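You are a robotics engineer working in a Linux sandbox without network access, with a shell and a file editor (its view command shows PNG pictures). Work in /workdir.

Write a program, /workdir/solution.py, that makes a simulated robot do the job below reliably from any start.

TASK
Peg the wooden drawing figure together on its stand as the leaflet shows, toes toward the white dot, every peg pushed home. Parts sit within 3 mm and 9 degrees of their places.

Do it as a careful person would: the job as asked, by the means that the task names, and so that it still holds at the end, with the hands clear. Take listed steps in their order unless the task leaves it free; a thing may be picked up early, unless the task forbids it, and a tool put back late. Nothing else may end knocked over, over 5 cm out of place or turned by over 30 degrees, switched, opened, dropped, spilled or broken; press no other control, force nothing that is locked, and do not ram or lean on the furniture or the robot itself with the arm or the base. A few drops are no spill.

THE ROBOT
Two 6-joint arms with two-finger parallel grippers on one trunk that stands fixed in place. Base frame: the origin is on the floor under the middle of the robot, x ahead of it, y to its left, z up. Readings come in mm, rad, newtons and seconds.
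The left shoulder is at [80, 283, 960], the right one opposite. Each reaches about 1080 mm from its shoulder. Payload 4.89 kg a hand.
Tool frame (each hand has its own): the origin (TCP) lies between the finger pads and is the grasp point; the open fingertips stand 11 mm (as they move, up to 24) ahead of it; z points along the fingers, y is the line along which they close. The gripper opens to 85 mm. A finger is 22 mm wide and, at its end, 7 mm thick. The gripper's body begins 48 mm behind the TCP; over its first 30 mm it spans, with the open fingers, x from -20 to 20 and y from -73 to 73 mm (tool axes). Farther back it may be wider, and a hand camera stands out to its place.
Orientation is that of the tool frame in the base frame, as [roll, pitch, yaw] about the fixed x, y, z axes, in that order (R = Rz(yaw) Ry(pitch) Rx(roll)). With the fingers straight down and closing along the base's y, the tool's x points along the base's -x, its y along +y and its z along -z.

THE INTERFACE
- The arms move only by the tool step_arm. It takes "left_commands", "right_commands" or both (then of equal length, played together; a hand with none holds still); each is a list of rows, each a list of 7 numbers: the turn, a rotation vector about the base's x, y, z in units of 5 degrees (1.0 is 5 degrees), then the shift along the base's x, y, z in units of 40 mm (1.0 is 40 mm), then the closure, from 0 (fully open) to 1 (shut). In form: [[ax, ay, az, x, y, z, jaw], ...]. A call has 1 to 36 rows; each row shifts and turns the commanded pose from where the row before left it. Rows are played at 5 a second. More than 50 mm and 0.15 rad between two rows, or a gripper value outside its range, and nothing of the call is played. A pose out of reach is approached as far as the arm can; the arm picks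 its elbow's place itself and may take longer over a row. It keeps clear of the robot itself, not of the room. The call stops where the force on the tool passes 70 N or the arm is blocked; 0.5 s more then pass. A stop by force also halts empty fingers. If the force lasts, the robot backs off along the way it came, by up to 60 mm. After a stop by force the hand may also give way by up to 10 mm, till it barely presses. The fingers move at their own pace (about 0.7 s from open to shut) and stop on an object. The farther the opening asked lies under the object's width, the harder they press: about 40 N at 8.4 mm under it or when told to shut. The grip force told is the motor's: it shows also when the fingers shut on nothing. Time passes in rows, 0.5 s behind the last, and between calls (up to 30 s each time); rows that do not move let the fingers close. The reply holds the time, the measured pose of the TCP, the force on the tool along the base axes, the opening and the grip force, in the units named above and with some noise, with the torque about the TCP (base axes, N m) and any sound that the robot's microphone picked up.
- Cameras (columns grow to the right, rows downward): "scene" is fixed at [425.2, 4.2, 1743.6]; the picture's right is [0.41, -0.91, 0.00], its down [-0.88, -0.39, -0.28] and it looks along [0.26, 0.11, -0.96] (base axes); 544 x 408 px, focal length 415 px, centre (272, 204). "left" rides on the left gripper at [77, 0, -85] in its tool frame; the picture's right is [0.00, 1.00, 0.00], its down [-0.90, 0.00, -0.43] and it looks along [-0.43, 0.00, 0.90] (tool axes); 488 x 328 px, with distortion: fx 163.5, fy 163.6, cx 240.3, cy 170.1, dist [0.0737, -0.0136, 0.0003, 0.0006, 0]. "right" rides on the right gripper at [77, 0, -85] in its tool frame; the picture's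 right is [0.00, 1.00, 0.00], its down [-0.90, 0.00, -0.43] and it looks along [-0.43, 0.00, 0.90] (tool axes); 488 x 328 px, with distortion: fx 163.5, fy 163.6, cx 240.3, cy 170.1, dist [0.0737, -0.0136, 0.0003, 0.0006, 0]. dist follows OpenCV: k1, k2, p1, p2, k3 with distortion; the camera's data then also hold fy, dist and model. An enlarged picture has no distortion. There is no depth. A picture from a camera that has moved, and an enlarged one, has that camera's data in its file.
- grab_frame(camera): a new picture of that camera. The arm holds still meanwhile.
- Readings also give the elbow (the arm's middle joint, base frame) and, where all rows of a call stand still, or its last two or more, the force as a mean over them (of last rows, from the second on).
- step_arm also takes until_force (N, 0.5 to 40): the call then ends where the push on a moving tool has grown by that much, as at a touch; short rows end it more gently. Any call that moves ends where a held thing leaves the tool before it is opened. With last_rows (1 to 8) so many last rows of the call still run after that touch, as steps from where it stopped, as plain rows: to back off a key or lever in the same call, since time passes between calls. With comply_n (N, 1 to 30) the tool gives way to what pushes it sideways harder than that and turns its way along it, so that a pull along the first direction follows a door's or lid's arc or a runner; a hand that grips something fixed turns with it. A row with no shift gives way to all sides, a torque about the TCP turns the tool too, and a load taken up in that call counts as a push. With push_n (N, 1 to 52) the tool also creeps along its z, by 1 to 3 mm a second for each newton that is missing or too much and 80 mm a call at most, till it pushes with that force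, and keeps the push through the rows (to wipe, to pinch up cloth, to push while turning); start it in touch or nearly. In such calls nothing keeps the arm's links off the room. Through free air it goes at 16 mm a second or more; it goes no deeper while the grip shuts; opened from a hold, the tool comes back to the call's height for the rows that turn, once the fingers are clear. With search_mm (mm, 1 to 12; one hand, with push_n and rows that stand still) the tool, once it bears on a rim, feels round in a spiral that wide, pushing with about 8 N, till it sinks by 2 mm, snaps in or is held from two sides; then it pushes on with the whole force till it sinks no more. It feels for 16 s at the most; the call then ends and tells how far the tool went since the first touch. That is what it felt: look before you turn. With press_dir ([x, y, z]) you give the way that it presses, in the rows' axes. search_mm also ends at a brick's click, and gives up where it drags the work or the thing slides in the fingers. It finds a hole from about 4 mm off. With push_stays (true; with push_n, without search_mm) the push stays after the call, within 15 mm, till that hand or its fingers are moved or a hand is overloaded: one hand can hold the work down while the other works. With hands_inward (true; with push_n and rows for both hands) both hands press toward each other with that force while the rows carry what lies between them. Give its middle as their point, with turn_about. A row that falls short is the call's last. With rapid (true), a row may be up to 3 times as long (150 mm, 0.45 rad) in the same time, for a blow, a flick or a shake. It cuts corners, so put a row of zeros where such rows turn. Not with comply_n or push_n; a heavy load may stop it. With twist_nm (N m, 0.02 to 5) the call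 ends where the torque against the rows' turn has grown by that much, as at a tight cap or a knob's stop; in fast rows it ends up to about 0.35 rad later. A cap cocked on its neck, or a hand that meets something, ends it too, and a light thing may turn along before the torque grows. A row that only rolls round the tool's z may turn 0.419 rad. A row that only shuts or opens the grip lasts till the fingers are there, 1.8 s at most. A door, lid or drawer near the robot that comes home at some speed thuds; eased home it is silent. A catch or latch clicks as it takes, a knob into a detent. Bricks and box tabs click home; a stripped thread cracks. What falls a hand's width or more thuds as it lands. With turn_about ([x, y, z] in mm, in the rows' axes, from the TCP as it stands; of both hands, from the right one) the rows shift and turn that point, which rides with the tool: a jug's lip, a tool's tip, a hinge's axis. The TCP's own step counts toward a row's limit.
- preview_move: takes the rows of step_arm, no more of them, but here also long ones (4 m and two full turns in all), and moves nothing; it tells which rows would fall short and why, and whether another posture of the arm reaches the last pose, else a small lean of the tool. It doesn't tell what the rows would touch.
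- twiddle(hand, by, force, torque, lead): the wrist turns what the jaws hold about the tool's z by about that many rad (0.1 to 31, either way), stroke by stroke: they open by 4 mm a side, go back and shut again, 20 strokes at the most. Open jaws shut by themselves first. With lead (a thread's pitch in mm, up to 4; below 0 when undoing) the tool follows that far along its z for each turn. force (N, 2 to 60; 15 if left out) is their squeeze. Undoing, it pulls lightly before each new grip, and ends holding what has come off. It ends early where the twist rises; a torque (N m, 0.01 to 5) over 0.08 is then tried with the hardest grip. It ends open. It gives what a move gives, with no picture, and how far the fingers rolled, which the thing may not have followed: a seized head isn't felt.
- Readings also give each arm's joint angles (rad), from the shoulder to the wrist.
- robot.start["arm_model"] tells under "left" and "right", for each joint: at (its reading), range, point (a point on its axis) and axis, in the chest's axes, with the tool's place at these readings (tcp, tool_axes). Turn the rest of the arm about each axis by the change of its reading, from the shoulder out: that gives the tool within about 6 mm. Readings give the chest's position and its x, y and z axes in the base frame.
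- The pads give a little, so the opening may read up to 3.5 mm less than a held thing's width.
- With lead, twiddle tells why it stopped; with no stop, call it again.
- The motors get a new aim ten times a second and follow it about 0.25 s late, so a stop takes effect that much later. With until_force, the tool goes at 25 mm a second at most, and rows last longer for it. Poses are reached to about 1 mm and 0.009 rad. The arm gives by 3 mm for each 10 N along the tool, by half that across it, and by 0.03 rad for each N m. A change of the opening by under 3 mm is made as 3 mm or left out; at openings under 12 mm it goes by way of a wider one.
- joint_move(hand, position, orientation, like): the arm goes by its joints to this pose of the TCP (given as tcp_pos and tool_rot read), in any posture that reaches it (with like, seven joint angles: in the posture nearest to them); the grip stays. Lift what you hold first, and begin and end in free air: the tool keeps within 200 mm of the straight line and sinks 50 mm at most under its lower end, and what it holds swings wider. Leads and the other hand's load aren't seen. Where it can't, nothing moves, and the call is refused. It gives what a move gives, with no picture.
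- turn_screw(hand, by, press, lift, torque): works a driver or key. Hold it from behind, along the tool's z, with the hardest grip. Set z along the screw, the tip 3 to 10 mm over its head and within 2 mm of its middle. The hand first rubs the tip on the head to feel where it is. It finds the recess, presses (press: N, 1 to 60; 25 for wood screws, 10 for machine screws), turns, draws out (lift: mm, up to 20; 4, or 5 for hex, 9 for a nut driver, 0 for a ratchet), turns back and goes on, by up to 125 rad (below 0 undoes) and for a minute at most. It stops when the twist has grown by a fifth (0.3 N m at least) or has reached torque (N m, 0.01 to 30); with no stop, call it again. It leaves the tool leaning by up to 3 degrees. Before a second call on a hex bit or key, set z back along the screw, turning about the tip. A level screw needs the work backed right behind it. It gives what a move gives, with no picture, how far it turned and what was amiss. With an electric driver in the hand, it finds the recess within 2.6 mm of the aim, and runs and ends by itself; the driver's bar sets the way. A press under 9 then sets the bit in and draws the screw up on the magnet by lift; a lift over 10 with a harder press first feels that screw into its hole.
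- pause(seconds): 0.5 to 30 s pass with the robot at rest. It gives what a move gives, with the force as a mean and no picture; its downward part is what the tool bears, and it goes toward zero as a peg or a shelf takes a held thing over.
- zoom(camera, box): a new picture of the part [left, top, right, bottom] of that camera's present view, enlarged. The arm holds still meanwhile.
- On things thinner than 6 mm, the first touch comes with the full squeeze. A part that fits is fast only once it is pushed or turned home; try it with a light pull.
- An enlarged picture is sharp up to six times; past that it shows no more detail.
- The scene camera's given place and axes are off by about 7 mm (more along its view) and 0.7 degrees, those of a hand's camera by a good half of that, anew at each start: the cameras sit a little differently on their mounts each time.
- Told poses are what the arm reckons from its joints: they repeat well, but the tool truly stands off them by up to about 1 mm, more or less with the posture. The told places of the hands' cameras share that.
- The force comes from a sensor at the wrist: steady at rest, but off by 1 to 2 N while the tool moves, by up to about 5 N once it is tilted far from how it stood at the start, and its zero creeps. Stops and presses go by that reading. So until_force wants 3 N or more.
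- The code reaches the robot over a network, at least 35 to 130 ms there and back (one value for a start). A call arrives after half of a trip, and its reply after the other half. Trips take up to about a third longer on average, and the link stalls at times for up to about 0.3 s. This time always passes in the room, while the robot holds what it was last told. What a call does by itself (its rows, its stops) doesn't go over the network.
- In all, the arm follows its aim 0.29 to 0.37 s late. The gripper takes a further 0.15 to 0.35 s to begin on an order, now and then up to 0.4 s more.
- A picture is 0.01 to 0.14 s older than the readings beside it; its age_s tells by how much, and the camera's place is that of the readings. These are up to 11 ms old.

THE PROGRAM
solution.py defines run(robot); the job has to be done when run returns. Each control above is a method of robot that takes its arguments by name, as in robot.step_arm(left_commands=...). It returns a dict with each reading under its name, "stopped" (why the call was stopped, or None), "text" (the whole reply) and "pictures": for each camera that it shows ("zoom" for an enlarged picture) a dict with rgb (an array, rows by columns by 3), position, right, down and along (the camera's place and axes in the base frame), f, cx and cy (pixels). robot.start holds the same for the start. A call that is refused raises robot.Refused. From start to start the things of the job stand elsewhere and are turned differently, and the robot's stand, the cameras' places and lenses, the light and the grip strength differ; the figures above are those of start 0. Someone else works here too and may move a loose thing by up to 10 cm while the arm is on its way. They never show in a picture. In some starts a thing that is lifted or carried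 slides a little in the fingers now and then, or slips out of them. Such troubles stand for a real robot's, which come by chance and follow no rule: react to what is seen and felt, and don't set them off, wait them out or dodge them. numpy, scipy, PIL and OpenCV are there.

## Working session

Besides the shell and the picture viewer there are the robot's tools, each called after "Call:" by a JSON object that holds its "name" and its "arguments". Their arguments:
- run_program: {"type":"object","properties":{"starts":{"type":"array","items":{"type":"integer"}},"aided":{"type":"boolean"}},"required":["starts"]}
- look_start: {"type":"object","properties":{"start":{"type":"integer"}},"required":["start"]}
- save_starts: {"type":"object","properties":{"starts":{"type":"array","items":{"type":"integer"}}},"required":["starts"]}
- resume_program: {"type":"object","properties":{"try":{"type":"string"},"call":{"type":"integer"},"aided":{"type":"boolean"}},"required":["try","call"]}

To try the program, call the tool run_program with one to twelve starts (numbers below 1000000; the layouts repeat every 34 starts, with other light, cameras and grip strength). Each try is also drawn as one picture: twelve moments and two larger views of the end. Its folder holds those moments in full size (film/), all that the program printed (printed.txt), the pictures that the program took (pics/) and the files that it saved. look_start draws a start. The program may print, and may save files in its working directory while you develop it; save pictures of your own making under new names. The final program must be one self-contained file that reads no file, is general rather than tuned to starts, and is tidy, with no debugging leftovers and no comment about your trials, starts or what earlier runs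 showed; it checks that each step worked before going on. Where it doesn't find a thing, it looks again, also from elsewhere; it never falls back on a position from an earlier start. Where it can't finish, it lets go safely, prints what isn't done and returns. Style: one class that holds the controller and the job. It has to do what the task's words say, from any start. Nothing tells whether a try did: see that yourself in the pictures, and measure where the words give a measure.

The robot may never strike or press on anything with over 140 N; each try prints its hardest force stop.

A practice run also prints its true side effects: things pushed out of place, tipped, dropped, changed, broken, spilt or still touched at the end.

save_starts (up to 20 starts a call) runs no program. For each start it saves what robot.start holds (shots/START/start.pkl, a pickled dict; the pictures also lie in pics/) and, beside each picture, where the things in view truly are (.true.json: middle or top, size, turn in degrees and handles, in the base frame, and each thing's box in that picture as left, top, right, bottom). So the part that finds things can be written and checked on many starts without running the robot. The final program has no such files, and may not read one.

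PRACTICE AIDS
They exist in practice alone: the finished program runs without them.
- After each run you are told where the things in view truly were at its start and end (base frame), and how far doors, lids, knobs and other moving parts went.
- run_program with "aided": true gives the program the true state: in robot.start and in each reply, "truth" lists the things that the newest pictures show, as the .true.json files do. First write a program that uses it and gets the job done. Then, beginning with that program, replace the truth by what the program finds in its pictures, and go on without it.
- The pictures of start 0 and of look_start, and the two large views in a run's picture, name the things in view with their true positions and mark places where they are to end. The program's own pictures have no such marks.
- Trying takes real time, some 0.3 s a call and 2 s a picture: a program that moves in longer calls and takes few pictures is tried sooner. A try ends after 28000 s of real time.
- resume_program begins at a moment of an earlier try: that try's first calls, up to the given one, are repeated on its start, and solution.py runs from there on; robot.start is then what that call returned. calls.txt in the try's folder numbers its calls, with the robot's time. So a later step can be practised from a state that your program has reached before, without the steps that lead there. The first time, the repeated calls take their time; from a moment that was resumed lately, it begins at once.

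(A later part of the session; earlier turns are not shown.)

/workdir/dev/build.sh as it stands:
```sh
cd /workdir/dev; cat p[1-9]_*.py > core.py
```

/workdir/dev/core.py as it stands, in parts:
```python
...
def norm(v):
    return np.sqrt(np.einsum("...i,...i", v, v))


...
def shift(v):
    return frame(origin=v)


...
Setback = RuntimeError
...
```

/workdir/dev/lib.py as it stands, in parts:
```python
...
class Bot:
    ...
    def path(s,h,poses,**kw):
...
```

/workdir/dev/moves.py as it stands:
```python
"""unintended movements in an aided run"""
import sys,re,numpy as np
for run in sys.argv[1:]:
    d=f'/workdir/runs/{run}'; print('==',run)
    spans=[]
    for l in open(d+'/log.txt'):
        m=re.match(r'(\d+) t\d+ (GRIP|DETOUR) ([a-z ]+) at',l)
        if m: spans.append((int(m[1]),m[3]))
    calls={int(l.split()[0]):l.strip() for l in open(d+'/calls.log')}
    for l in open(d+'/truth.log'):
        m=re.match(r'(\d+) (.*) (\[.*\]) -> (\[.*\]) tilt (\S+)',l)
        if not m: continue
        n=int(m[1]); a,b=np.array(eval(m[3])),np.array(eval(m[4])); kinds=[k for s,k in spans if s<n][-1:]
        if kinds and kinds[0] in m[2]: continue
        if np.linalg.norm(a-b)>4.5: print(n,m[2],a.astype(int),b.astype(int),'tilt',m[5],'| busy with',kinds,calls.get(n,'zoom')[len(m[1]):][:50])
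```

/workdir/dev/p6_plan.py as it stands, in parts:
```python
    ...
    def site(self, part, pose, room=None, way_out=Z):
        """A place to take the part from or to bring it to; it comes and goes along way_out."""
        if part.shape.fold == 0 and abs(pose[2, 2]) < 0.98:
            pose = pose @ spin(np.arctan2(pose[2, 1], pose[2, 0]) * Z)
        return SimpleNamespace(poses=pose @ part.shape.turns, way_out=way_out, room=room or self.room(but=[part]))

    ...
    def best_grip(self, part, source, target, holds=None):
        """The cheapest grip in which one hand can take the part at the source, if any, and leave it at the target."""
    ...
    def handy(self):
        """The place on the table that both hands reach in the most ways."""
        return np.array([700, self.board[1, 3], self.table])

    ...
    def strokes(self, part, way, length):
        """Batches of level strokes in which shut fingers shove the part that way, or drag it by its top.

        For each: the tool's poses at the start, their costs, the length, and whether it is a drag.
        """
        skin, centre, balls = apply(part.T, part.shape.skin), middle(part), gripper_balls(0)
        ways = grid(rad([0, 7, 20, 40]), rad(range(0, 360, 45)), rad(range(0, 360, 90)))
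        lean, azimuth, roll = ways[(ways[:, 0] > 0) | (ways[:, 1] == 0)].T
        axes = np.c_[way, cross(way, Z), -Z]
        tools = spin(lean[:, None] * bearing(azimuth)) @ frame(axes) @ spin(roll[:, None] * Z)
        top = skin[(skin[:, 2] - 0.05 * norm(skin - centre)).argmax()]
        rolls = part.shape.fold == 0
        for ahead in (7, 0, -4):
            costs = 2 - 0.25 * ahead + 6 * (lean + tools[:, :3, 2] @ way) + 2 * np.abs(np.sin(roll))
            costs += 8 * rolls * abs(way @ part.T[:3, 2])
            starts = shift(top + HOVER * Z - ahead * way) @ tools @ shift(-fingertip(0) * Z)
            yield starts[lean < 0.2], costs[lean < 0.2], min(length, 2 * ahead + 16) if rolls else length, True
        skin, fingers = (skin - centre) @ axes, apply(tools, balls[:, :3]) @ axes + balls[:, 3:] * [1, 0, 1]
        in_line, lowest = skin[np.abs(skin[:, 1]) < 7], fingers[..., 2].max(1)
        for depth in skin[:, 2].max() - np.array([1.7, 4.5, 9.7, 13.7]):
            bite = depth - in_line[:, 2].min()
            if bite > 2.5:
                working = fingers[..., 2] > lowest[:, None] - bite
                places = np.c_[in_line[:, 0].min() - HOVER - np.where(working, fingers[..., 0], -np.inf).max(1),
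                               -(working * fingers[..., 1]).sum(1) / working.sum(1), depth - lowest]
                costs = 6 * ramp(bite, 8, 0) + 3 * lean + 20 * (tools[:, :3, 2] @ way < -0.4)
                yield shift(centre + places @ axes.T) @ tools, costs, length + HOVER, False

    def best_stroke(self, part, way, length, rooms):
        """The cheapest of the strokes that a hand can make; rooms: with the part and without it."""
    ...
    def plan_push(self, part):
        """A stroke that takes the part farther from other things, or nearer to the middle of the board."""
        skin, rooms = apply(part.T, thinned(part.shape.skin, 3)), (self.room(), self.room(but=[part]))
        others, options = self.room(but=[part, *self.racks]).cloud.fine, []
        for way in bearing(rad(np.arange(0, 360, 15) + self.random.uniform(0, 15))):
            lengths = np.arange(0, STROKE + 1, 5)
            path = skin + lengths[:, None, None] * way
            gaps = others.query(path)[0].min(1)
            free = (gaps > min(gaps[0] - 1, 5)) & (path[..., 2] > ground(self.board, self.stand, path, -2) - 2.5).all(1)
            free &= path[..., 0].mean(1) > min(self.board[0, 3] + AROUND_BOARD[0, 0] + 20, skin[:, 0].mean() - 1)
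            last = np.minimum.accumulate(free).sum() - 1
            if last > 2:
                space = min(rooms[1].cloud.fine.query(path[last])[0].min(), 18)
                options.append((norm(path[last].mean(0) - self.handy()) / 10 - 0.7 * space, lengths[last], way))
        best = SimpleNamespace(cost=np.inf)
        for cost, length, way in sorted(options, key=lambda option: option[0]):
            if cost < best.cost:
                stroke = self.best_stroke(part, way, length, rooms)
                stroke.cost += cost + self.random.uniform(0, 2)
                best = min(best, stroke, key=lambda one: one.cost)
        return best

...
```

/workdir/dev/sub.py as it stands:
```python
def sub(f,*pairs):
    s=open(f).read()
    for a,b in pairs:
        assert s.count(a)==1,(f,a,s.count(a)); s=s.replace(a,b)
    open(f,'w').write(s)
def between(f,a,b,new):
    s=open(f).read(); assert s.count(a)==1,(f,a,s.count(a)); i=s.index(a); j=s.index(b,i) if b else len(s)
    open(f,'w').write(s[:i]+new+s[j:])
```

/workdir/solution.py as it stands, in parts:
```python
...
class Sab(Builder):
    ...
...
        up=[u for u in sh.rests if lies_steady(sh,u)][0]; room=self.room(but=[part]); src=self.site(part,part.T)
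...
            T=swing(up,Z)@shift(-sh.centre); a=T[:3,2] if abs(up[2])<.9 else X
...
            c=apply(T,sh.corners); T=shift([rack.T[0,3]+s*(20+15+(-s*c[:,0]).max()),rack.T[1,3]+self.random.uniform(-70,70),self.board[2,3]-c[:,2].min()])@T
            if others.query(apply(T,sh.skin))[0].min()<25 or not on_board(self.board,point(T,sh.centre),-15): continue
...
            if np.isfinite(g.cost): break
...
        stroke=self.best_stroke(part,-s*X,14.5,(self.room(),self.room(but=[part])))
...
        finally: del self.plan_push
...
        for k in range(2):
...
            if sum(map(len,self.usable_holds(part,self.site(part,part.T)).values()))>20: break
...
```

```bash
cd /workdir/dev; python - <<'EOF'
from sub import *
sub('p6_plan.py',('''            last = np.minimum.accumulate(free).sum() - 1
            if last > 2:
                space = min(rooms[1].cloud.fine.query(path[last])[0].min(), 18)
                options.append((norm(path[last].mean(0) - self.handy()) / 10 - 0.7 * space, lengths[last], way))
''','''            free = np.minimum.accumulate(free) & (lengths > 12)
            if free.any():
                spaces = rooms[1].cloud.fine.query(path[free])[0].min(1)
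                costs = norm(path[free].mean(1) - self.handy()) / 10 - 0.7 * np.minimum(spaces, 18)
                options.append((costs.min(), lengths[free][costs.argmin()], way))
'''),('min(length, 2 * ahead + 16) if rolls else length, True','2 * min(length, ahead + 8) if rolls else length, True'))
EOF
sh build.sh; timeout 550 python t_push.py 3 6 shin forearm -v; cd ..; sed -i "s/^SAB=.*/SAB={}/; s/^PUSH=.*/PUSH={39:['forearm','neck','shin','beret','hand'],40:['upper arm','forearm','hand','foot','thigh']}/; s/for _ in range(150):/for _ in range(400):/; s/if others.query(apply(T,sh.skin))\[0\].min()<25/if others.query(apply(T,sh.skin))[0].min()<18/; s/s\*(20+15+/s*(20+19+/; s/-s\*X,14.5,/-s*X,20.0,/; s/up=\[u for u in sh.rests if lies_steady(sh,u)\]\[0\]/up=sh.rests[0]/" solution.py; python - <<'EOF'
import sys; sys.path.insert(0,'dev')
from sub import *
sub('solution.py',("        stroke=self.best_stroke(","        strokes=self.strokes; self.strokes=lambda *a:(x for x in strokes(*a) if not x[3])\n        stroke=self.best_stroke("),("        self.plan_push=lambda","        del self.strokes\n        self.plan_push=lambda"),
("        if np.isfinite(g.cost): break" if 0 else "            if np.isfinite(g.cost): break\n        else: raise Setback('no place')","            if np.isfinite(g.cost): break\n            g=self.best_grip(part,src,self.site(part,shift(4*Z)@T,room))\n            if np.isfinite(g.cost): break\n        else: raise Setback('no place')"))
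EOF
python -c "import solution"; sed -n 26,50p solution.py
```

```text
   shin [134 273 8] [-0.3 1.0 0.1] left True [29 7 0] [0.1 -0.0 -1.0] [-8 2 12] 0.6s
   shin [39 257 8] [-0.2 -1.0 0.1] left True [29 -6 0] [0.0 0.0 -1.0] [-8 -2 12] 0.6s
shin [0.00 1.00 0.08] d+ d+ d+ r+ d+ r+ 21s
   forearm [72 -186 6] [-0.2 1.0 -0.0] right True [-30 -4 0] [0.1 -0.0 -1.0] [8 -4 10] 0.5s
   forearm [33 -266 6] [0.1 -1.0 -0.0] right True [30 1 0] [-0.1 0.0 -1.0] [-7 5 10] 0.5s
   forearm [36 270 6] [-0.2 -1.0 -0.0] left True [29 -9 0] [-0.1 0.0 -1.0] [-6 7 10] 0.5s
   forearm [34 252 6] [0.2 -1.0 -0.0] left True [30 2 0] [-0.1 0.0 -1.0] [-8 5 10] 0.6s
   forearm [35 177 6] [0.2 -1.0 -0.0] left True [29 7 0] [-0.1 0.0 -1.0] [-8 3 10] 0.5s
   forearm [-118 284 6] [-0.2 -1.0 -0.0] right True [-28 11 0] [0.1 -0.0 -1.0] [8 3 10] 0.5s
forearm [0.00 1.00 -0.02] r+ r+ r+ r+ r+ r+ 24s
        gap=self.room(but=[p]).cloud.fine.query(apply(p.T,p.shape.skin))[0].min()
        self.log('FOUND',kind,fm(middle(p)),'moved',fm(middle(p)-near),'axis',fm(p.T[:3,2],2),'holds',n,'gap',float(gap))
        return p
    def to_wall(self,kind):
        part=[p for p in self.loose if p.kind==kind][0]; sh=part.shape
        up=sh.rests[0]; room=self.room(but=[part]); src=self.site(part,part.T)
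        others=self.room(but=[part,*self.racks]).cloud.fine
        for _ in range(400):
            rack=self.racks[self.random.integers(6)]; s=self.random.choice([-1,1])
            T=swing(up,Z)@shift(-sh.centre); a=T[:3,2] if abs(up[2])<.9 else X
            T=spin((self.random.choice([-1,1])*np.pi/2-np.arctan2(a[1],a[0]))*Z)@T
            c=apply(T,sh.corners); T=shift([rack.T[0,3]+s*(20+19+(-s*c[:,0]).max()),rack.T[1,3]+self.random.uniform(-70,70),self.board[2,3]-c[:,2].min()])@T
            if others.query(apply(T,sh.skin))[0].min()<18 or not on_board(self.board,point(T,sh.centre),-15): continue
            g=self.best_grip(part,src,self.site(part,T,room))
            if np.isfinite(g.cost): break
            g=self.best_grip(part,src,self.site(part,shift(4*Z)@T,room))
            if np.isfinite(g.cost): break
        else: raise Setback('no place')
        g.stays=True; self.log('detour',g); self.take(g); self.lay_down(g)
        if not among(part,self.loose): part=self.refind(kind,middle(part))
        strokes=self.strokes; self.strokes=lambda *a:(x for x in strokes(*a) if not x[3])
        stroke=self.best_stroke(part,-s*X,20.0,(self.room(),self.room(but=[part])))
        del self.strokes
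        self.plan_push=lambda p:stroke
        try: self.push_clear(part)
```

Call:
{"name": "run_program", "arguments": {"starts": [39,40,34,38,42,43,44], "aided": true}}

```text
start 39: the program ran to its end; ended at 917 s after 900 calls; force stops 0; side effects: none; picture: runs/029_start39/film.png
truly, at the start (base frame, mm): figure stand middle [825.0, 50.0, 748.0], turned -58.0 degrees; wooden foot middle [828.0, 177.0, 746.0], turned 83.0 degrees; wooden shin middle [690.0, 313.0, 772.0], turned -90.0 degrees; wooden thigh middle [661.0, 353.0, 747.0], turned -74.0 degrees; wooden foot middle [904.0, -81.0, 753.0], turned -27.0 degrees; wooden shin middle [880.0, -313.0, 772.0], turned -90.0 degrees; wooden thigh middle [667.0, -367.0, 747.0], turned -59.0 degrees; wooden pelvis middle [702.0, 157.0, 759.0], turned -4.0 degrees; waist ball middle [734.0, -323.0, 752.0], turned -75.0 degrees; wooden chest middle [591.0, -337.0, 743.0], turned -180.0 degrees; wooden neck middle [705.0, -10.0, 750.0], turned -79.0 degrees; wooden head middle [616.0, -14.0, 758.0], turned 33.0 degrees; red beret middle [682.0, 94.0, 749.0], turned 43.0 degrees; wooden upper arm middle [808.0, 212.0, 764.0], turned 17.0 degrees; wooden forearm middle [845.0, 306.0, 760.0], turned 75.0 degrees; wooden hand middle [690.0, 235.0, 758.0], turned -90.0 degrees
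truly, at the end (base frame, mm): figure stand middle [825.0, 50.0, 748.0], turned -58.0 degrees; wooden foot middle [828.0, 177.0, 746.0], turned 83.0 degrees; wooden shin middle [922.0, 171.0, 745.0], turned -176.0 degrees; wooden thigh middle [661.0, 353.0, 747.0], turned -74.0 degrees; wooden foot middle [904.0, -81.0, 753.0], turned -27.0 degrees; wooden shin middle [880.0, -313.0, 772.0], turned -90.0 degrees; wooden thigh middle [667.0, -367.0, 747.0], turned -59.0 degrees; wooden pelvis middle [702.0, 157.0, 759.0], turned -4.0 degrees; waist ball middle [734.0, -323.0, 752.0], turned -75.0 degrees; wooden chest middle [591.0, -337.0, 743.0], turned -180.0 degrees; wooden neck middle [833.0, 221.0, 745.0], turned -168.0 degrees; wooden head middle [616.0, -14.0, 758.0], turned 33.0 degrees; red beret middle [682.0, 94.0, 749.0], turned 43.0 degrees; wooden upper arm middle [808.0, 212.0, 764.0], turned 17.0 degrees; wooden forearm middle [727.0, -230.0, 744.0], turned -2.0 degrees; wooden hand middle [690.0, 235.0, 758.0], turned -90.0 degrees
Setback at 691 s: no place.

start 40: the program ran to its end; ended at 981 s after 914 calls; force stops 0; side effects: none; picture: runs/029_start40/film.png
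truly, at the start (base frame, mm): figure stand middle [851.0, 99.0, 748.0], turned -90.0 degrees; wooden foot middle [883.0, 276.0, 753.0], turned 125.0 degrees; wooden shin middle [735.0, 412.0, 772.0], turned -90.0 degrees; wooden thigh middle [890.0, 405.0, 747.0], turned 177.0 degrees; wooden foot middle [694.0, 98.0, 753.0], turned 93.0 degrees; wooden shin middle [927.0, -214.0, 772.0], turned -90.0 degrees; wooden thigh middle [696.0, -197.0, 747.0], turned 6.0 degrees; wooden pelvis middle [736.0, 213.0, 757.0], turned 166.0 degrees; waist ball middle [882.0, -135.0, 752.0], turned -44.0 degrees; wooden chest middle [965.0, -30.0, 767.0], turned 85.0 degrees; wooden neck middle [967.0, 87.0, 750.0], turned -12.0 degrees; wooden head middle [664.0, 165.0, 758.0], turned -109.0 degrees; red beret middle [897.0, 209.0, 749.0], turned -46.0 degrees; wooden upper arm middle [753.0, 139.0, 764.0], turned 145.0 degrees; wooden forearm middle [894.0, 459.0, 760.0], turned 169.0 degrees; wooden hand middle [735.0, 334.0, 758.0], turned -90.0 degrees
truly, at the end (base frame, mm): figure stand middle [851.0, 99.0, 748.0], turned -90.0 degrees; wooden foot middle [883.0, 276.0, 753.0], turned 125.0 degrees; wooden shin middle [735.0, 412.0, 772.0], turned -90.0 degrees; wooden thigh middle [890.0, 405.0, 747.0], turned 177.0 degrees; wooden foot middle [687.0, 10.0, 746.0], turned -2.0 degrees; wooden shin middle [927.0, -213.0, 772.0], turned -90.0 degrees; wooden thigh middle [789.0, -101.0, 747.0], turned 174.0 degrees; wooden pelvis middle [736.0, 213.0, 757.0], turned 166.0 degrees; waist ball middle [882.0, -135.0, 752.0], turned -44.0 degrees; wooden chest middle [965.0, -30.0, 767.0], turned 85.0 degrees; wooden neck middle [967.0, 87.0, 750.0], turned -12.0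 degrees; wooden head middle [664.0, 165.0, 758.0], turned -109.0 degrees; red beret middle [897.0, 209.0, 749.0], turned -46.0 degrees; wooden upper arm middle [962.0, -129.0, 745.0], turned 12.0 degrees; wooden forearm middle [775.0, 318.0, 744.0], turned -6.0 degrees; wooden hand middle [735.0, 334.0, 758.0], turned -90.0 degrees
Setback at 782 s: no place.

start 34: the program ran to its end; ended at 1854 s after 1565 calls; force stops 0; side effects: none; picture: runs/029_start34/film.png
truly, at the start (base frame, mm): figure stand middle [805.0, 150.0, 748.0], turned -90.0 degrees; wooden foot middle [724.0, 257.0, 753.0], turned 148.0 degrees; wooden shin middle [690.0, 463.0, 772.0], turned -90.0 degrees; wooden thigh middle [649.0, 498.0, 747.0], turned 127.0 degrees; wooden foot middle [914.0, 27.0, 753.0], turned 2.0 degrees; wooden shin middle [880.0, -163.0, 772.0], turned -90.0 degrees; wooden thigh middle [938.0, -137.0, 747.0], turned 171.0 degrees; wooden pelvis middle [827.0, 325.0, 757.0], turned 108.0 degrees; waist ball middle [642.0, -81.0, 752.0], turned 54.0 degrees; wooden chest middle [656.0, 188.0, 767.0], turned -69.0 degrees; wooden neck middle [752.0, 387.0, 750.0], turned 74.0 degrees; wooden head middle [699.0, 79.0, 758.0], turned -80.0 degrees; red beret middle [915.0, 164.0, 749.0], turned -22.0 degrees; wooden upper arm middle [845.0, 396.0, 764.0], turned 169.0 degrees; wooden forearm middle [644.0, 362.0, 760.0], turned -178.0 degrees; wooden hand middle [690.0, 385.0, 758.0], turned -90.0 degrees
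truly, at the end (base frame, mm): figure stand middle [805.0, 150.0, 748.0], turned -90.0 degrees; wooden foot middle [796.0, 138.0, 763.0], turned -89.0 degrees; wooden shin middle [805.0, 138.0, 801.0], turned 14.0 degrees; wooden thigh middle [806.0, 163.0, 858.0], turned -15.0 degrees; wooden foot middle [797.0, 163.0, 763.0], turned -90.0 degrees; wooden shin middle [806.0, 163.0, 801.0], turned -147.0 degrees; wooden thigh middle [805.0, 138.0, 858.0], turned 138.0 degrees; wooden pelvis middle [805.0, 150.0, 902.0], turned -91.0 degrees; waist ball middle [805.0, 150.0, 925.0], turned 156.0 degrees; wooden chest middle [805.0, 150.0, 958.0], turned -89.0 degrees; wooden neck middle [805.0, 150.0, 985.0], turned 14.0 degrees; wooden head middle [805.0, 150.0, 1007.0], turned 33.0 degrees; red beret middle [805.0, 150.0, 1028.0], turned -23.0 degrees; wooden upper arm middle [806.0, 108.0, 997.0], turned 180.0 degrees; wooden forearm middle [804.0, 214.0, 1029.0], turned -179.0 degrees; wooden hand middle [804.0, 232.0, 1053.0], turned -89.0 degrees
Setback at 953 s: the left arm was stopped on its way: stopped in row 7 (left hand): the held thing left the tool; the commanded pose is now the measured one.
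Setback at 1024 s: the head is not where it was.
Setback at 1298 s: the right arm was stopped on its way: stopped in row 10 (right hand): the held thing left the tool; the commanded pose is now the measured one.
The figure stands whole on its stand.

start 38: the program ran to its end; ended at 1633 s after 1325 calls; force stops 0; side effects: none; picture: runs/029_start38/film.png
truly, at the start (base frame, mm): figure stand middle [839.0, 117.0, 748.0], turned 73.0 degrees; wooden foot middle [883.0, 256.0, 753.0], turned 132.0 degrees; wooden shin middle [740.0, 413.0, 772.0], turned -90.0 degrees; wooden thigh middle [884.0, 421.0, 747.0], turned 39.0 degrees; wooden foot middle [660.0, 105.0, 753.0], turned -118.0 degrees; wooden shin middle [930.0, -213.0, 772.0], turned -90.0 degrees; wooden thigh middle [918.0, -250.0, 748.0], turned -85.0 degrees; wooden pelvis middle [890.0, 309.0, 758.0], turned -21.0 degrees; waist ball middle [720.0, -251.0, 752.0], turned -19.0 degrees; wooden chest middle [883.0, -21.0, 767.0], turned 171.0 degrees; wooden neck middle [736.0, 179.0, 750.0], turned 91.0 degrees; wooden head middle [709.0, 4.0, 758.0], turned 55.0 degrees; red beret middle [961.0, 355.0, 748.0], turned 95.0 degrees; wooden upper arm middle [785.0, 250.0, 764.0], turned -81.0 degrees; wooden forearm middle [676.0, 255.0, 760.0], turned -177.0 degrees; wooden hand middle [740.0, 335.0, 758.0], turned -90.0 degrees
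truly, at the end (base frame, mm): figure stand middle [838.0, 117.0, 748.0], turned 72.0 degrees; wooden foot middle [850.0, 126.0, 763.0], turned 73.0 degrees; wooden shin middle [842.0, 129.0, 801.0], turned 153.0 degrees; wooden thigh middle [842.0, 129.0, 858.0], turned -103.0 degrees; wooden foot middle [843.0, 102.0, 763.0], turned 73.0 degrees; wooden shin middle [835.0, 105.0, 801.0], turned 30.0 degrees; wooden thigh middle [834.0, 105.0, 858.0], turned 161.0 degrees; wooden pelvis middle [838.0, 117.0, 902.0], turned -108.0 degrees; waist ball middle [838.0, 117.0, 925.0], turned 155.0 degrees; wooden chest middle [838.0, 117.0, 958.0], turned 72.0 degrees; wooden neck middle [838.0, 117.0, 985.0], turned 158.0 degrees; wooden head middle [838.0, 117.0, 1007.0], turned 157.0 degrees; red beret middle [838.0, 117.0, 1028.0], turned 0.0 degrees; wooden upper arm middle [851.0, 157.0, 997.0], turned 33.0 degrees; wooden forearm middle [858.0, 177.0, 1029.0], turned -47.0 degrees; wooden hand middle [864.0, 194.0, 1054.0], turned -113.0 degrees
Setback at 831 s: the neck is not where it was.
The figure stands whole on its stand.

start 42: the program ran to its end; ended at 1506 s after 1186 calls; force stops 0; side effects: none; picture: runs/029_start42/film.png
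truly, at the start (base frame, mm): figure stand middle [725.0, -2.0, 748.0], turned -111.0 degrees; wooden foot middle [914.0, 200.0, 753.0], turned 24.0 degrees; wooden shin middle [690.0, 313.0, 772.0], turned -90.0 degrees; wooden thigh middle [943.0, 265.0, 765.0], turned 176.0 degrees; wooden foot middle [921.0, -43.0, 753.0], turned 149.0 degrees; wooden shin middle [880.0, -313.0, 772.0], turned -90.0 degrees; wooden thigh middle [624.0, -257.0, 747.0], turned -123.0 degrees; wooden pelvis middle [817.0, 252.0, 757.0], turned -95.0 degrees; waist ball middle [714.0, -379.0, 752.0], turned -82.0 degrees; wooden chest middle [834.0, -143.0, 767.0], turned -83.0 degrees; wooden neck middle [825.0, 206.0, 750.0], turned -101.0 degrees; wooden head middle [606.0, 77.0, 750.0], turned 45.0 degrees; red beret middle [913.0, 80.0, 749.0], turned 147.0 degrees; wooden upper arm middle [782.0, 118.0, 764.0], turned -55.0 degrees; wooden forearm middle [643.0, 274.0, 760.0], turned -13.0 degrees; wooden hand middle [690.0, 235.0, 758.0], turned -90.0 degrees
truly, at the end (base frame, mm): figure stand middle [726.0, -2.0, 748.0], turned -111.0 degrees; wooden foot middle [722.0, 13.0, 763.0], turned -110.0 degrees; wooden shin middle [731.0, 10.0, 801.0], turned -48.0 degrees; wooden thigh middle [731.0, 10.0, 858.0], turned 143.0 degrees; wooden foot middle [713.0, -11.0, 763.0], turned -111.0 degrees; wooden shin middle [722.0, -14.0, 801.0], turned 149.0 degrees; wooden thigh middle [722.0, -14.0, 858.0], turned 144.0 degrees; wooden pelvis middle [726.0, -2.0, 902.0], turned -111.0 degrees; waist ball middle [726.0, -2.0, 925.0], turned 178.0 degrees; wooden chest middle [726.0, -2.0, 958.0], turned -111.0 degrees; wooden head middle [726.0, -2.0, 1007.0], turned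 114.0 degrees; red beret middle [726.0, -2.0, 1028.0], turned 119.0 degrees; wooden upper arm middle [741.0, 37.0, 997.0], turned -175.0 degrees; wooden forearm middle [749.0, 57.0, 1029.0], turned -10.0 degrees; wooden hand middle [755.0, 73.0, 1054.0], turned -111.0 degrees; wooden upper arm middle [711.0, -41.0, 997.0], turned -25.0 degrees
Setback at 1035 s: the right arm fell short of its goal.
The figure stands whole on its stand.

start 43: the program ran to its end; ended at 2010 s after 1581 calls; force stops 0; side effects: none; picture: runs/029_start43/film.png
truly, at the start (base frame, mm): figure stand middle [805.0, 150.0, 748.0], turned -90.0 degrees; wooden foot middle [667.0, 170.0, 753.0], turned 43.0 degrees; wooden shin middle [690.0, 463.0, 772.0], turned -90.0 degrees; wooden thigh middle [918.0, 514.0, 747.0], turned -13.0 degrees; wooden foot middle [627.0, 259.0, 753.0], turned 59.0 degrees; wooden shin middle [880.0, -163.0, 772.0], turned -90.0 degrees; wooden thigh middle [628.0, -158.0, 747.0], turned -125.0 degrees; wooden pelvis middle [727.0, 397.0, 752.0], turned 93.0 degrees; waist ball middle [643.0, -218.0, 752.0], turned 30.0 degrees; wooden chest middle [880.0, 32.0, 767.0], turned 150.0 degrees; wooden neck middle [709.0, 271.0, 750.0], turned -142.0 degrees; wooden head middle [640.0, 46.0, 758.0], turned 135.0 degrees; red beret middle [830.0, 256.0, 749.0], turned 71.0 degrees; wooden upper arm middle [875.0, 244.0, 764.0], turned 119.0 degrees; wooden forearm middle [949.0, 447.0, 752.0], turned 35.0 degrees; wooden hand middle [690.0, 385.0, 758.0], turned -90.0 degrees
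truly, at the end (base frame, mm): figure stand middle [804.0, 149.0, 748.0], turned -90.0 degrees; wooden foot middle [796.0, 137.0, 763.0], turned -90.0 degrees; wooden shin middle [805.0, 137.0, 801.0], turned -51.0 degrees; wooden thigh middle [804.0, 162.0, 858.0], turned 46.0 degrees; wooden foot middle [796.0, 162.0, 763.0], turned -89.0 degrees; wooden shin middle [804.0, 162.0, 801.0], turned -116.0 degrees; wooden thigh middle [804.0, 137.0, 858.0], turned 108.0 degrees; wooden pelvis middle [804.0, 149.0, 902.0], turned -90.0 degrees; waist ball middle [804.0, 149.0, 925.0], turned 141.0 degrees; wooden chest middle [804.0, 149.0, 958.0], turned 91.0 degrees; wooden neck middle [804.0, 149.0, 985.0], turned -171.0 degrees; wooden head middle [804.0, 149.0, 1007.0], turned -135.0 degrees; red beret middle [804.0, 149.0, 1028.0], turned 87.0 degrees; wooden upper arm middle [804.0, 191.0, 997.0], turned 26.0 degrees; wooden forearm middle [804.0, 213.0, 1029.0], turned 37.0 degrees; wooden hand middle [804.0, 230.0, 1054.0], turned 92.0 degrees
Setback at 837 s: the waist is not where it was.
Setback at 1003 s: the left arm was stopped on its way: stopped in row 7 (left hand): the held thing left the tool; the commanded pose is now the measured one.
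Setback at 1789 s: the left arm was stopped on its way: stopped in row 23 (left hand): the held thing left the tool; the commanded pose is now the measured one.
The figure stands whole on its stand.

start 44: the program ran to its end; ended at 1689 s after 1325 calls; force stops 0; side effects: none; picture: runs/029_start44/film.png
truly, at the start (base frame, mm): figure stand middle [772.0, 79.0, 748.0], turned 180.0 degrees; wooden foot middle [743.0, 224.0, 753.0], turned 51.0 degrees; wooden shin middle [690.0, 363.0, 772.0], turned -90.0 degrees; wooden thigh middle [820.0, 355.0, 747.0], turned 25.0 degrees; wooden foot middle [901.0, -1.0, 753.0], turned 30.0 degrees; wooden shin middle [880.0, -263.0, 772.0], turned -90.0 degrees; wooden thigh middle [835.0, -258.0, 747.0], turned 14.0 degrees; wooden pelvis middle [732.0, 284.0, 757.0], turned -60.0 degrees; waist ball middle [948.0, -212.0, 744.0], turned -179.0 degrees; wooden chest middle [741.0, -46.0, 751.0], turned 147.0 degrees; wooden neck middle [724.0, 166.0, 750.0], turned 64.0 degrees; wooden head middle [653.0, -19.0, 758.0], turned 140.0 degrees; red beret middle [914.0, 255.0, 749.0], turned -16.0 degrees; wooden upper arm middle [826.0, 188.0, 764.0], turned 26.0 degrees; wooden forearm middle [644.0, 358.0, 760.0], turned -26.0 degrees; wooden hand middle [690.0, 285.0, 758.0], turned -90.0 degrees
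truly, at the end (base frame, mm): figure stand middle [773.0, 78.0, 748.0], turned 180.0 degrees; wooden foot middle [760.0, 87.0, 763.0], turned 180.0 degrees; wooden shin middle [785.0, 78.0, 801.0], turned -92.0 degrees; wooden thigh middle [760.0, 78.0, 858.0], turned 89.0 degrees; wooden foot middle [785.0, 87.0, 763.0], turned 180.0 degrees; wooden shin middle [760.0, 78.0, 801.0], turned -92.0 degrees; wooden thigh middle [785.0, 78.0, 858.0], turned 90.0 degrees; wooden pelvis middle [773.0, 78.0, 902.0], turned 179.0 degrees; waist ball middle [773.0, 78.0, 925.0], turned -179.0 degrees; wooden chest middle [773.0, 78.0, 958.0], turned 0.0 degrees; wooden neck middle [773.0, 78.0, 985.0], turned 124.0 degrees; wooden head middle [773.0, 78.0, 1007.0], turned -44.0 degrees; red beret middle [772.0, 78.0, 1028.0], turned 44.0 degrees; wooden upper arm middle [731.0, 78.0, 997.0], turned -91.0 degrees; wooden forearm middle [835.0, 78.0, 1030.0], turned 47.0 degrees; wooden hand middle [852.0, 78.0, 1055.0], turned 4.0 degrees
Setback at 334 s: the left hand did not get hold of the foot.
Setback at 1530 s: the hand is not where it was.
The figure stands whole on its stand.
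```

```bash
cd /workdir; for s in 39 40; do echo == $s; grep -E "PUSH|FOUND|SETBACK" runs/029_start$s/log.txt | cut -c1-150; done; for s in 34 38 42 43 44; do echo == $s; grep -E "SETBACK|DETOUR|miss|RESEAT|STRAIGHTEN|PUSH|leaning" runs/029_start$s/log.txt | cut -c1-130; tail -1 runs/029_start$s/mem.txt; done
```

```text
== 39
204 t253   PUSH forearm right False [-24.  -0.  -0.] [[-0.1, -0.1, -1.0], [748.8, -224.5, 766.4]]
265 t304   FOUND forearm [712.2 -224.7 743.6] moved [-17.9 1.6 0.7] axis [-0.00 1.00 -0.02] holds 1 gap 0.67
265 t304   PUSH forearm right True [30. -3.  0.] [[-0.1, 0.0, -1.0], [708.1, -229.3, 777.0]]
328 t352   FOUND forearm [727.3 -225.4 743.6] moved [15.1 -0.7 -0.0] axis [0.05 1.00 -0.02] holds 55 gap 14.77
353 t407   PUSH neck left False [-24.  -0.  -0.] [[0.0, 0.0, -1.0], [846.0, 246.2, 770.8]]
412 t447   FOUND neck [809.6 247.8 745.0] moved [-18.0 1.6 0.6] axis [0.12 0.99 -0.07] holds 0 gap 0.77
412 t447   PUSH neck left True [30. -1.  0.] [[-0.1, -0.1, -1.0], [804.7, 244.4, 780.2]]
474 t496   FOUND neck [822.0 245.5 745.4] moved [12.3 -2.3 0.3] axis [0.32 0.94 -0.06] holds 12 gap 11.88
474 t496   PUSH neck left False [ 12. -26.   0.] [[-0.5, -0.5, -0.8], [818.7, 273.3, 768.8]]
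536 t541   FOUND neck [831.8 225.6 745.3] moved [9.8 -20.0 -0.1] axis [-0.19 0.98 -0.06] holds 12 gap 12.69
561 t585   PUSH shin left False [-24.  -0.  -0.] [[0.1, -0.1, -1.0], [947.9, 167.4, 767.6]]
622 t628   FOUND shin [908.4 166.8 745.8] moved [-15.0 0.7 -0.1] axis [-0.10 -0.99 0.06] holds 1 gap 2.98
622 t628   PUSH shin left True [30.  1.  0.] [[0.0, 0.0, -1.0], [901.5, 162.8, 781.5]]
689 t683   FOUND shin [922.6 166.4 745.9] moved [14.2 -0.4 0.0] axis [0.03 -1.00 0.06] holds 67 gap 18.52
690 t691   SETBACK RuntimeError no place
716 t760   PUSH hand right False [24.  0.  0.] [[-0.1, 0.1, -1.0], [719.2, -167.8, 766.5]]
777 t807   FOUND hand [753.5 -164.5 742.0] moved [17.5 1.9 -1.8] axis [0.03 -1.00 0.00] holds 0 gap 0.9
777 t807   PUSH hand right False [ 1. 38.  0.] [[-0.5, 0.5, -0.8], [756.1, -195.4, 768.3]]
839 t854   FOUND hand [752.0 -131.8 742.1] moved [-1.5 32.7 0.1] axis [0.03 -1.00 -0.01] holds 0 gap 1.88
839 t854   PUSH hand right False [ 2. 38.  0.] [[-0.2, 0.2, -0.9], [749.5, -162.6, 769.2]]
899 t909   FOUND hand [753.0 -100.5 742.1] moved [0.9 31.4 0.0] axis [0.08 -1.00 0.01] holds 101 gap 15.41
== 40
207 t269   PUSH upper arm right False [-24.  -0.  -0.] [[0.3, -0.0, -0.9], [989.1, -152.6, 767.8]]
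266 t316   FOUND upper arm [952.7 -153.8 745.8] moved [-15.2 -1.3 -0.3] axis [0.15 -0.99 -0.04] holds 0 gap 2.35
266 t316   PUSH upper arm right True [6. 6. 0.] [[0.1, -0.0, -1.0], [952.3, -146.1, 780.8]]
325 t363   FOUND upper arm [957.2 -152.0 746.0] moved [4.5 1.8 0.1] axis [0.17 -0.99 -0.04] holds 1 gap 6.53
325 t363   PUSH upper arm right False [ 9. 37.  0.] [[0.5, -0.5, -0.8], [941.7, -179.5, 773.7]]
385 t410   FOUND upper arm [962.7 -131.6 745.7] moved [5.6 20.4 -0.2] axis [0.18 -0.98 -0.04] holds 1 gap 11.75
413 t460   PUSH forearm left False [-24.  -0.  -0.] [[0.0, 0.3, -0.9], [795.3, 307.9, 768.1]]
473 t508   FOUND forearm [759.5 316.4 744.2] moved [-18.7 1.7 0.6] axis [-0.11 -0.99 -0.03] holds 1 gap 1.14
473 t508   PUSH forearm left True [30. -2.  0.] [[-0.1, 0.0, -1.0], [756.1, 321.9, 777.7]]
538 t565   FOUND forearm [775.0 314.9 744.3] moved [15.5 -1.5 0.1] axis [-0.06 -1.00 -0.03] holds 43 gap 17.22
565 t615   PUSH hand right False [24.  0.  0.] [[-0.1, -0.1, -1.0], [859.6, -189.5, 767.2]]
627 t667   FOUND hand [893.4 -190.0 742.9] moved [17.0 0.9 -1.5] axis [-0.09 -1.00 0.00] holds 0 gap 1.59
627 t667   PUSH hand right False [ 3. 18.  0.] [[0.6, -0.0, -0.8], [881.2, -216.6, 768.9]]
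693 t715   FOUND hand [894.7 -176.6 742.9] moved [1.3 13.4 0.0] axis [-0.13 -0.99 0.00] holds 0 gap 0.93
693 t715   PUSH hand right True [-25.   4.   0.] [[0.1, -0.0, -1.0], [893.3, -176.4, 774.9]]
758 t774   FOUND hand [886.3 -176.0 746.0] moved [-8.3 0.6 3.1] axis [-0.15 -0.98 -0.10] holds 0 gap 10.47
759 t782   SETBACK RuntimeError no place
788 t859   PUSH thigh right False [24.  0.  0.] [[-0.1, 0.0, -1.0], [751.5, -115.3, 777.2]]
849 t909   FOUND thigh [792.4 -115.6 748.7] moved [17.6 -0.3 -0.4] axis [-0.02 1.00 0.08] holds 15 gap 4.19
849 t909   PUSH thigh right False [-13.  36.   0.] [[0.1, -0.0, -1.0], [805.8, -159.9, 776.9]]
913 t973   FOUND thigh [789.7 -95.3 748.7] moved [-2.7 20.3 -0.0] axis [0.11 0.99 0.08] holds 24 gap 5.98
== 34
748 t953   SETBACK RuntimeError the left arm was stopped on its way: stopped in row 7 (left hand): the held thing left the tool; t
828 t1012 DETOUR head at[629 128 752] t179>132 l120/w26/d5/x-7=3.4
833 t1024   SETBACK RuntimeError the head is not where it was
885 t1064 DETOUR head at[645 48 752] t179>132 l120/w26/d5/x-7=3.4
1082 t1298   SETBACK RuntimeError the right arm was stopped on its way: stopped in row 10 (right hand): the held thing left the to
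1229 t1444 DETOUR upper arm at[841 6 745] t93>92 r90/w14/d5/x-9=7.3
1506 638 73218
== 38
667 t831   SETBACK RuntimeError the neck is not where it was
721 t869 DETOUR neck at[708 110 746] t179>93 l120/w15/d5/x-3=6.5
1263 623 60491
== 42
780 t1035   SETBACK RuntimeError the right arm fell short of its goal
1126 626 68250
== 43
513 t693 DETOUR pelvis at[724 397 752] t100>103 l98/w45/d3/x-2=3.9
606 t837   SETBACK RuntimeError the waist is not where it was
661 t872 DETOUR waist at[670 -203 748] t179>107 r120/w23/d3/x-7=4.2
762 t1003   SETBACK RuntimeError the left arm was stopped on its way: stopped in row 7 (left hand): the held thing left the tool; 
1366 t1789   SETBACK RuntimeError the left arm was stopped on its way: stopped in row 23 (left hand): the held thing left the tool
1523 629 72561
== 44
255 t330   miss None 0.0 33.0
257 t334   SETBACK RuntimeError the left hand did not get hold of the foot
1163 t1530   SETBACK RuntimeError the hand is not where it was
1269 600 79447
```

```bash
cd /workdir; python dev/moves.py 029_start34 029_start38 029_start42 029_start43 029_start44 | cut -c1-170 | head -40; grep -B3 -A3 "miss " runs/029_start44/log.txt | cut -c1-160; n=$(grep "fell short" runs/029_start42/log.txt | cut -d' ' -f1); awk -v n=$n '($1>n-4 && $1<n+3)' runs/029_start42/calls.log | cut -c1-200
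```

```text
== 029_start34
== 029_start38
373 wooden neck [736 179 750] [715 128 750] tilt 180 | busy with ['shin']  step_arm {'right_commands': 3} 456.7 [726.3, 153.
374 wooden neck [715 128 750] [708 110 750] tilt 180 | busy with ['shin']  pause {'seconds': 0.5} 457.8 None
== 029_start42
== 029_start43
== 029_start44
241 t303   seat [-0.4 -0.3 -0.5 -0.0 0.1 -0.0] 0.81 3.76
241 t303 GRIP foot at[900 1 753] t0>0 l15/w33/d6/x0=3.7
248 t320   look 0.93 [0.5 0.9 0.0 -0.1 -0.1 -0.0]
255 t330   miss None 0.0 33.0
257 t334   SETBACK RuntimeError the left hand did not get hold of the foot
315 t380 GRIP foot at[901 57 753] t0>0 l15/w33/d7/x-6=3.8
319 t388   look 0.94 [0.4 0.7 -0.0 -0.1 0.0 -0.0]
780 step_arm {'right_commands': 18} 1035.1 [201.4, -165.5, 804.5] [0.5, 0.1, 0.2] 45.2 [2.517, -0.689, -1.279] None
781 step_arm {'right_commands': 15} 1039.1 [500.3, -507.5, 1126.9] [-0.3, 0.4, -0.7] 45.2 [3.138, 0.005, 3.14] None
782 step_arm {'left_commands': 3} 1040.5 [689.9, 4.3, 1200.9] [0.3, -0.7, -0.3] 42.4 [-3.03, -0.011, -1.93] None
```

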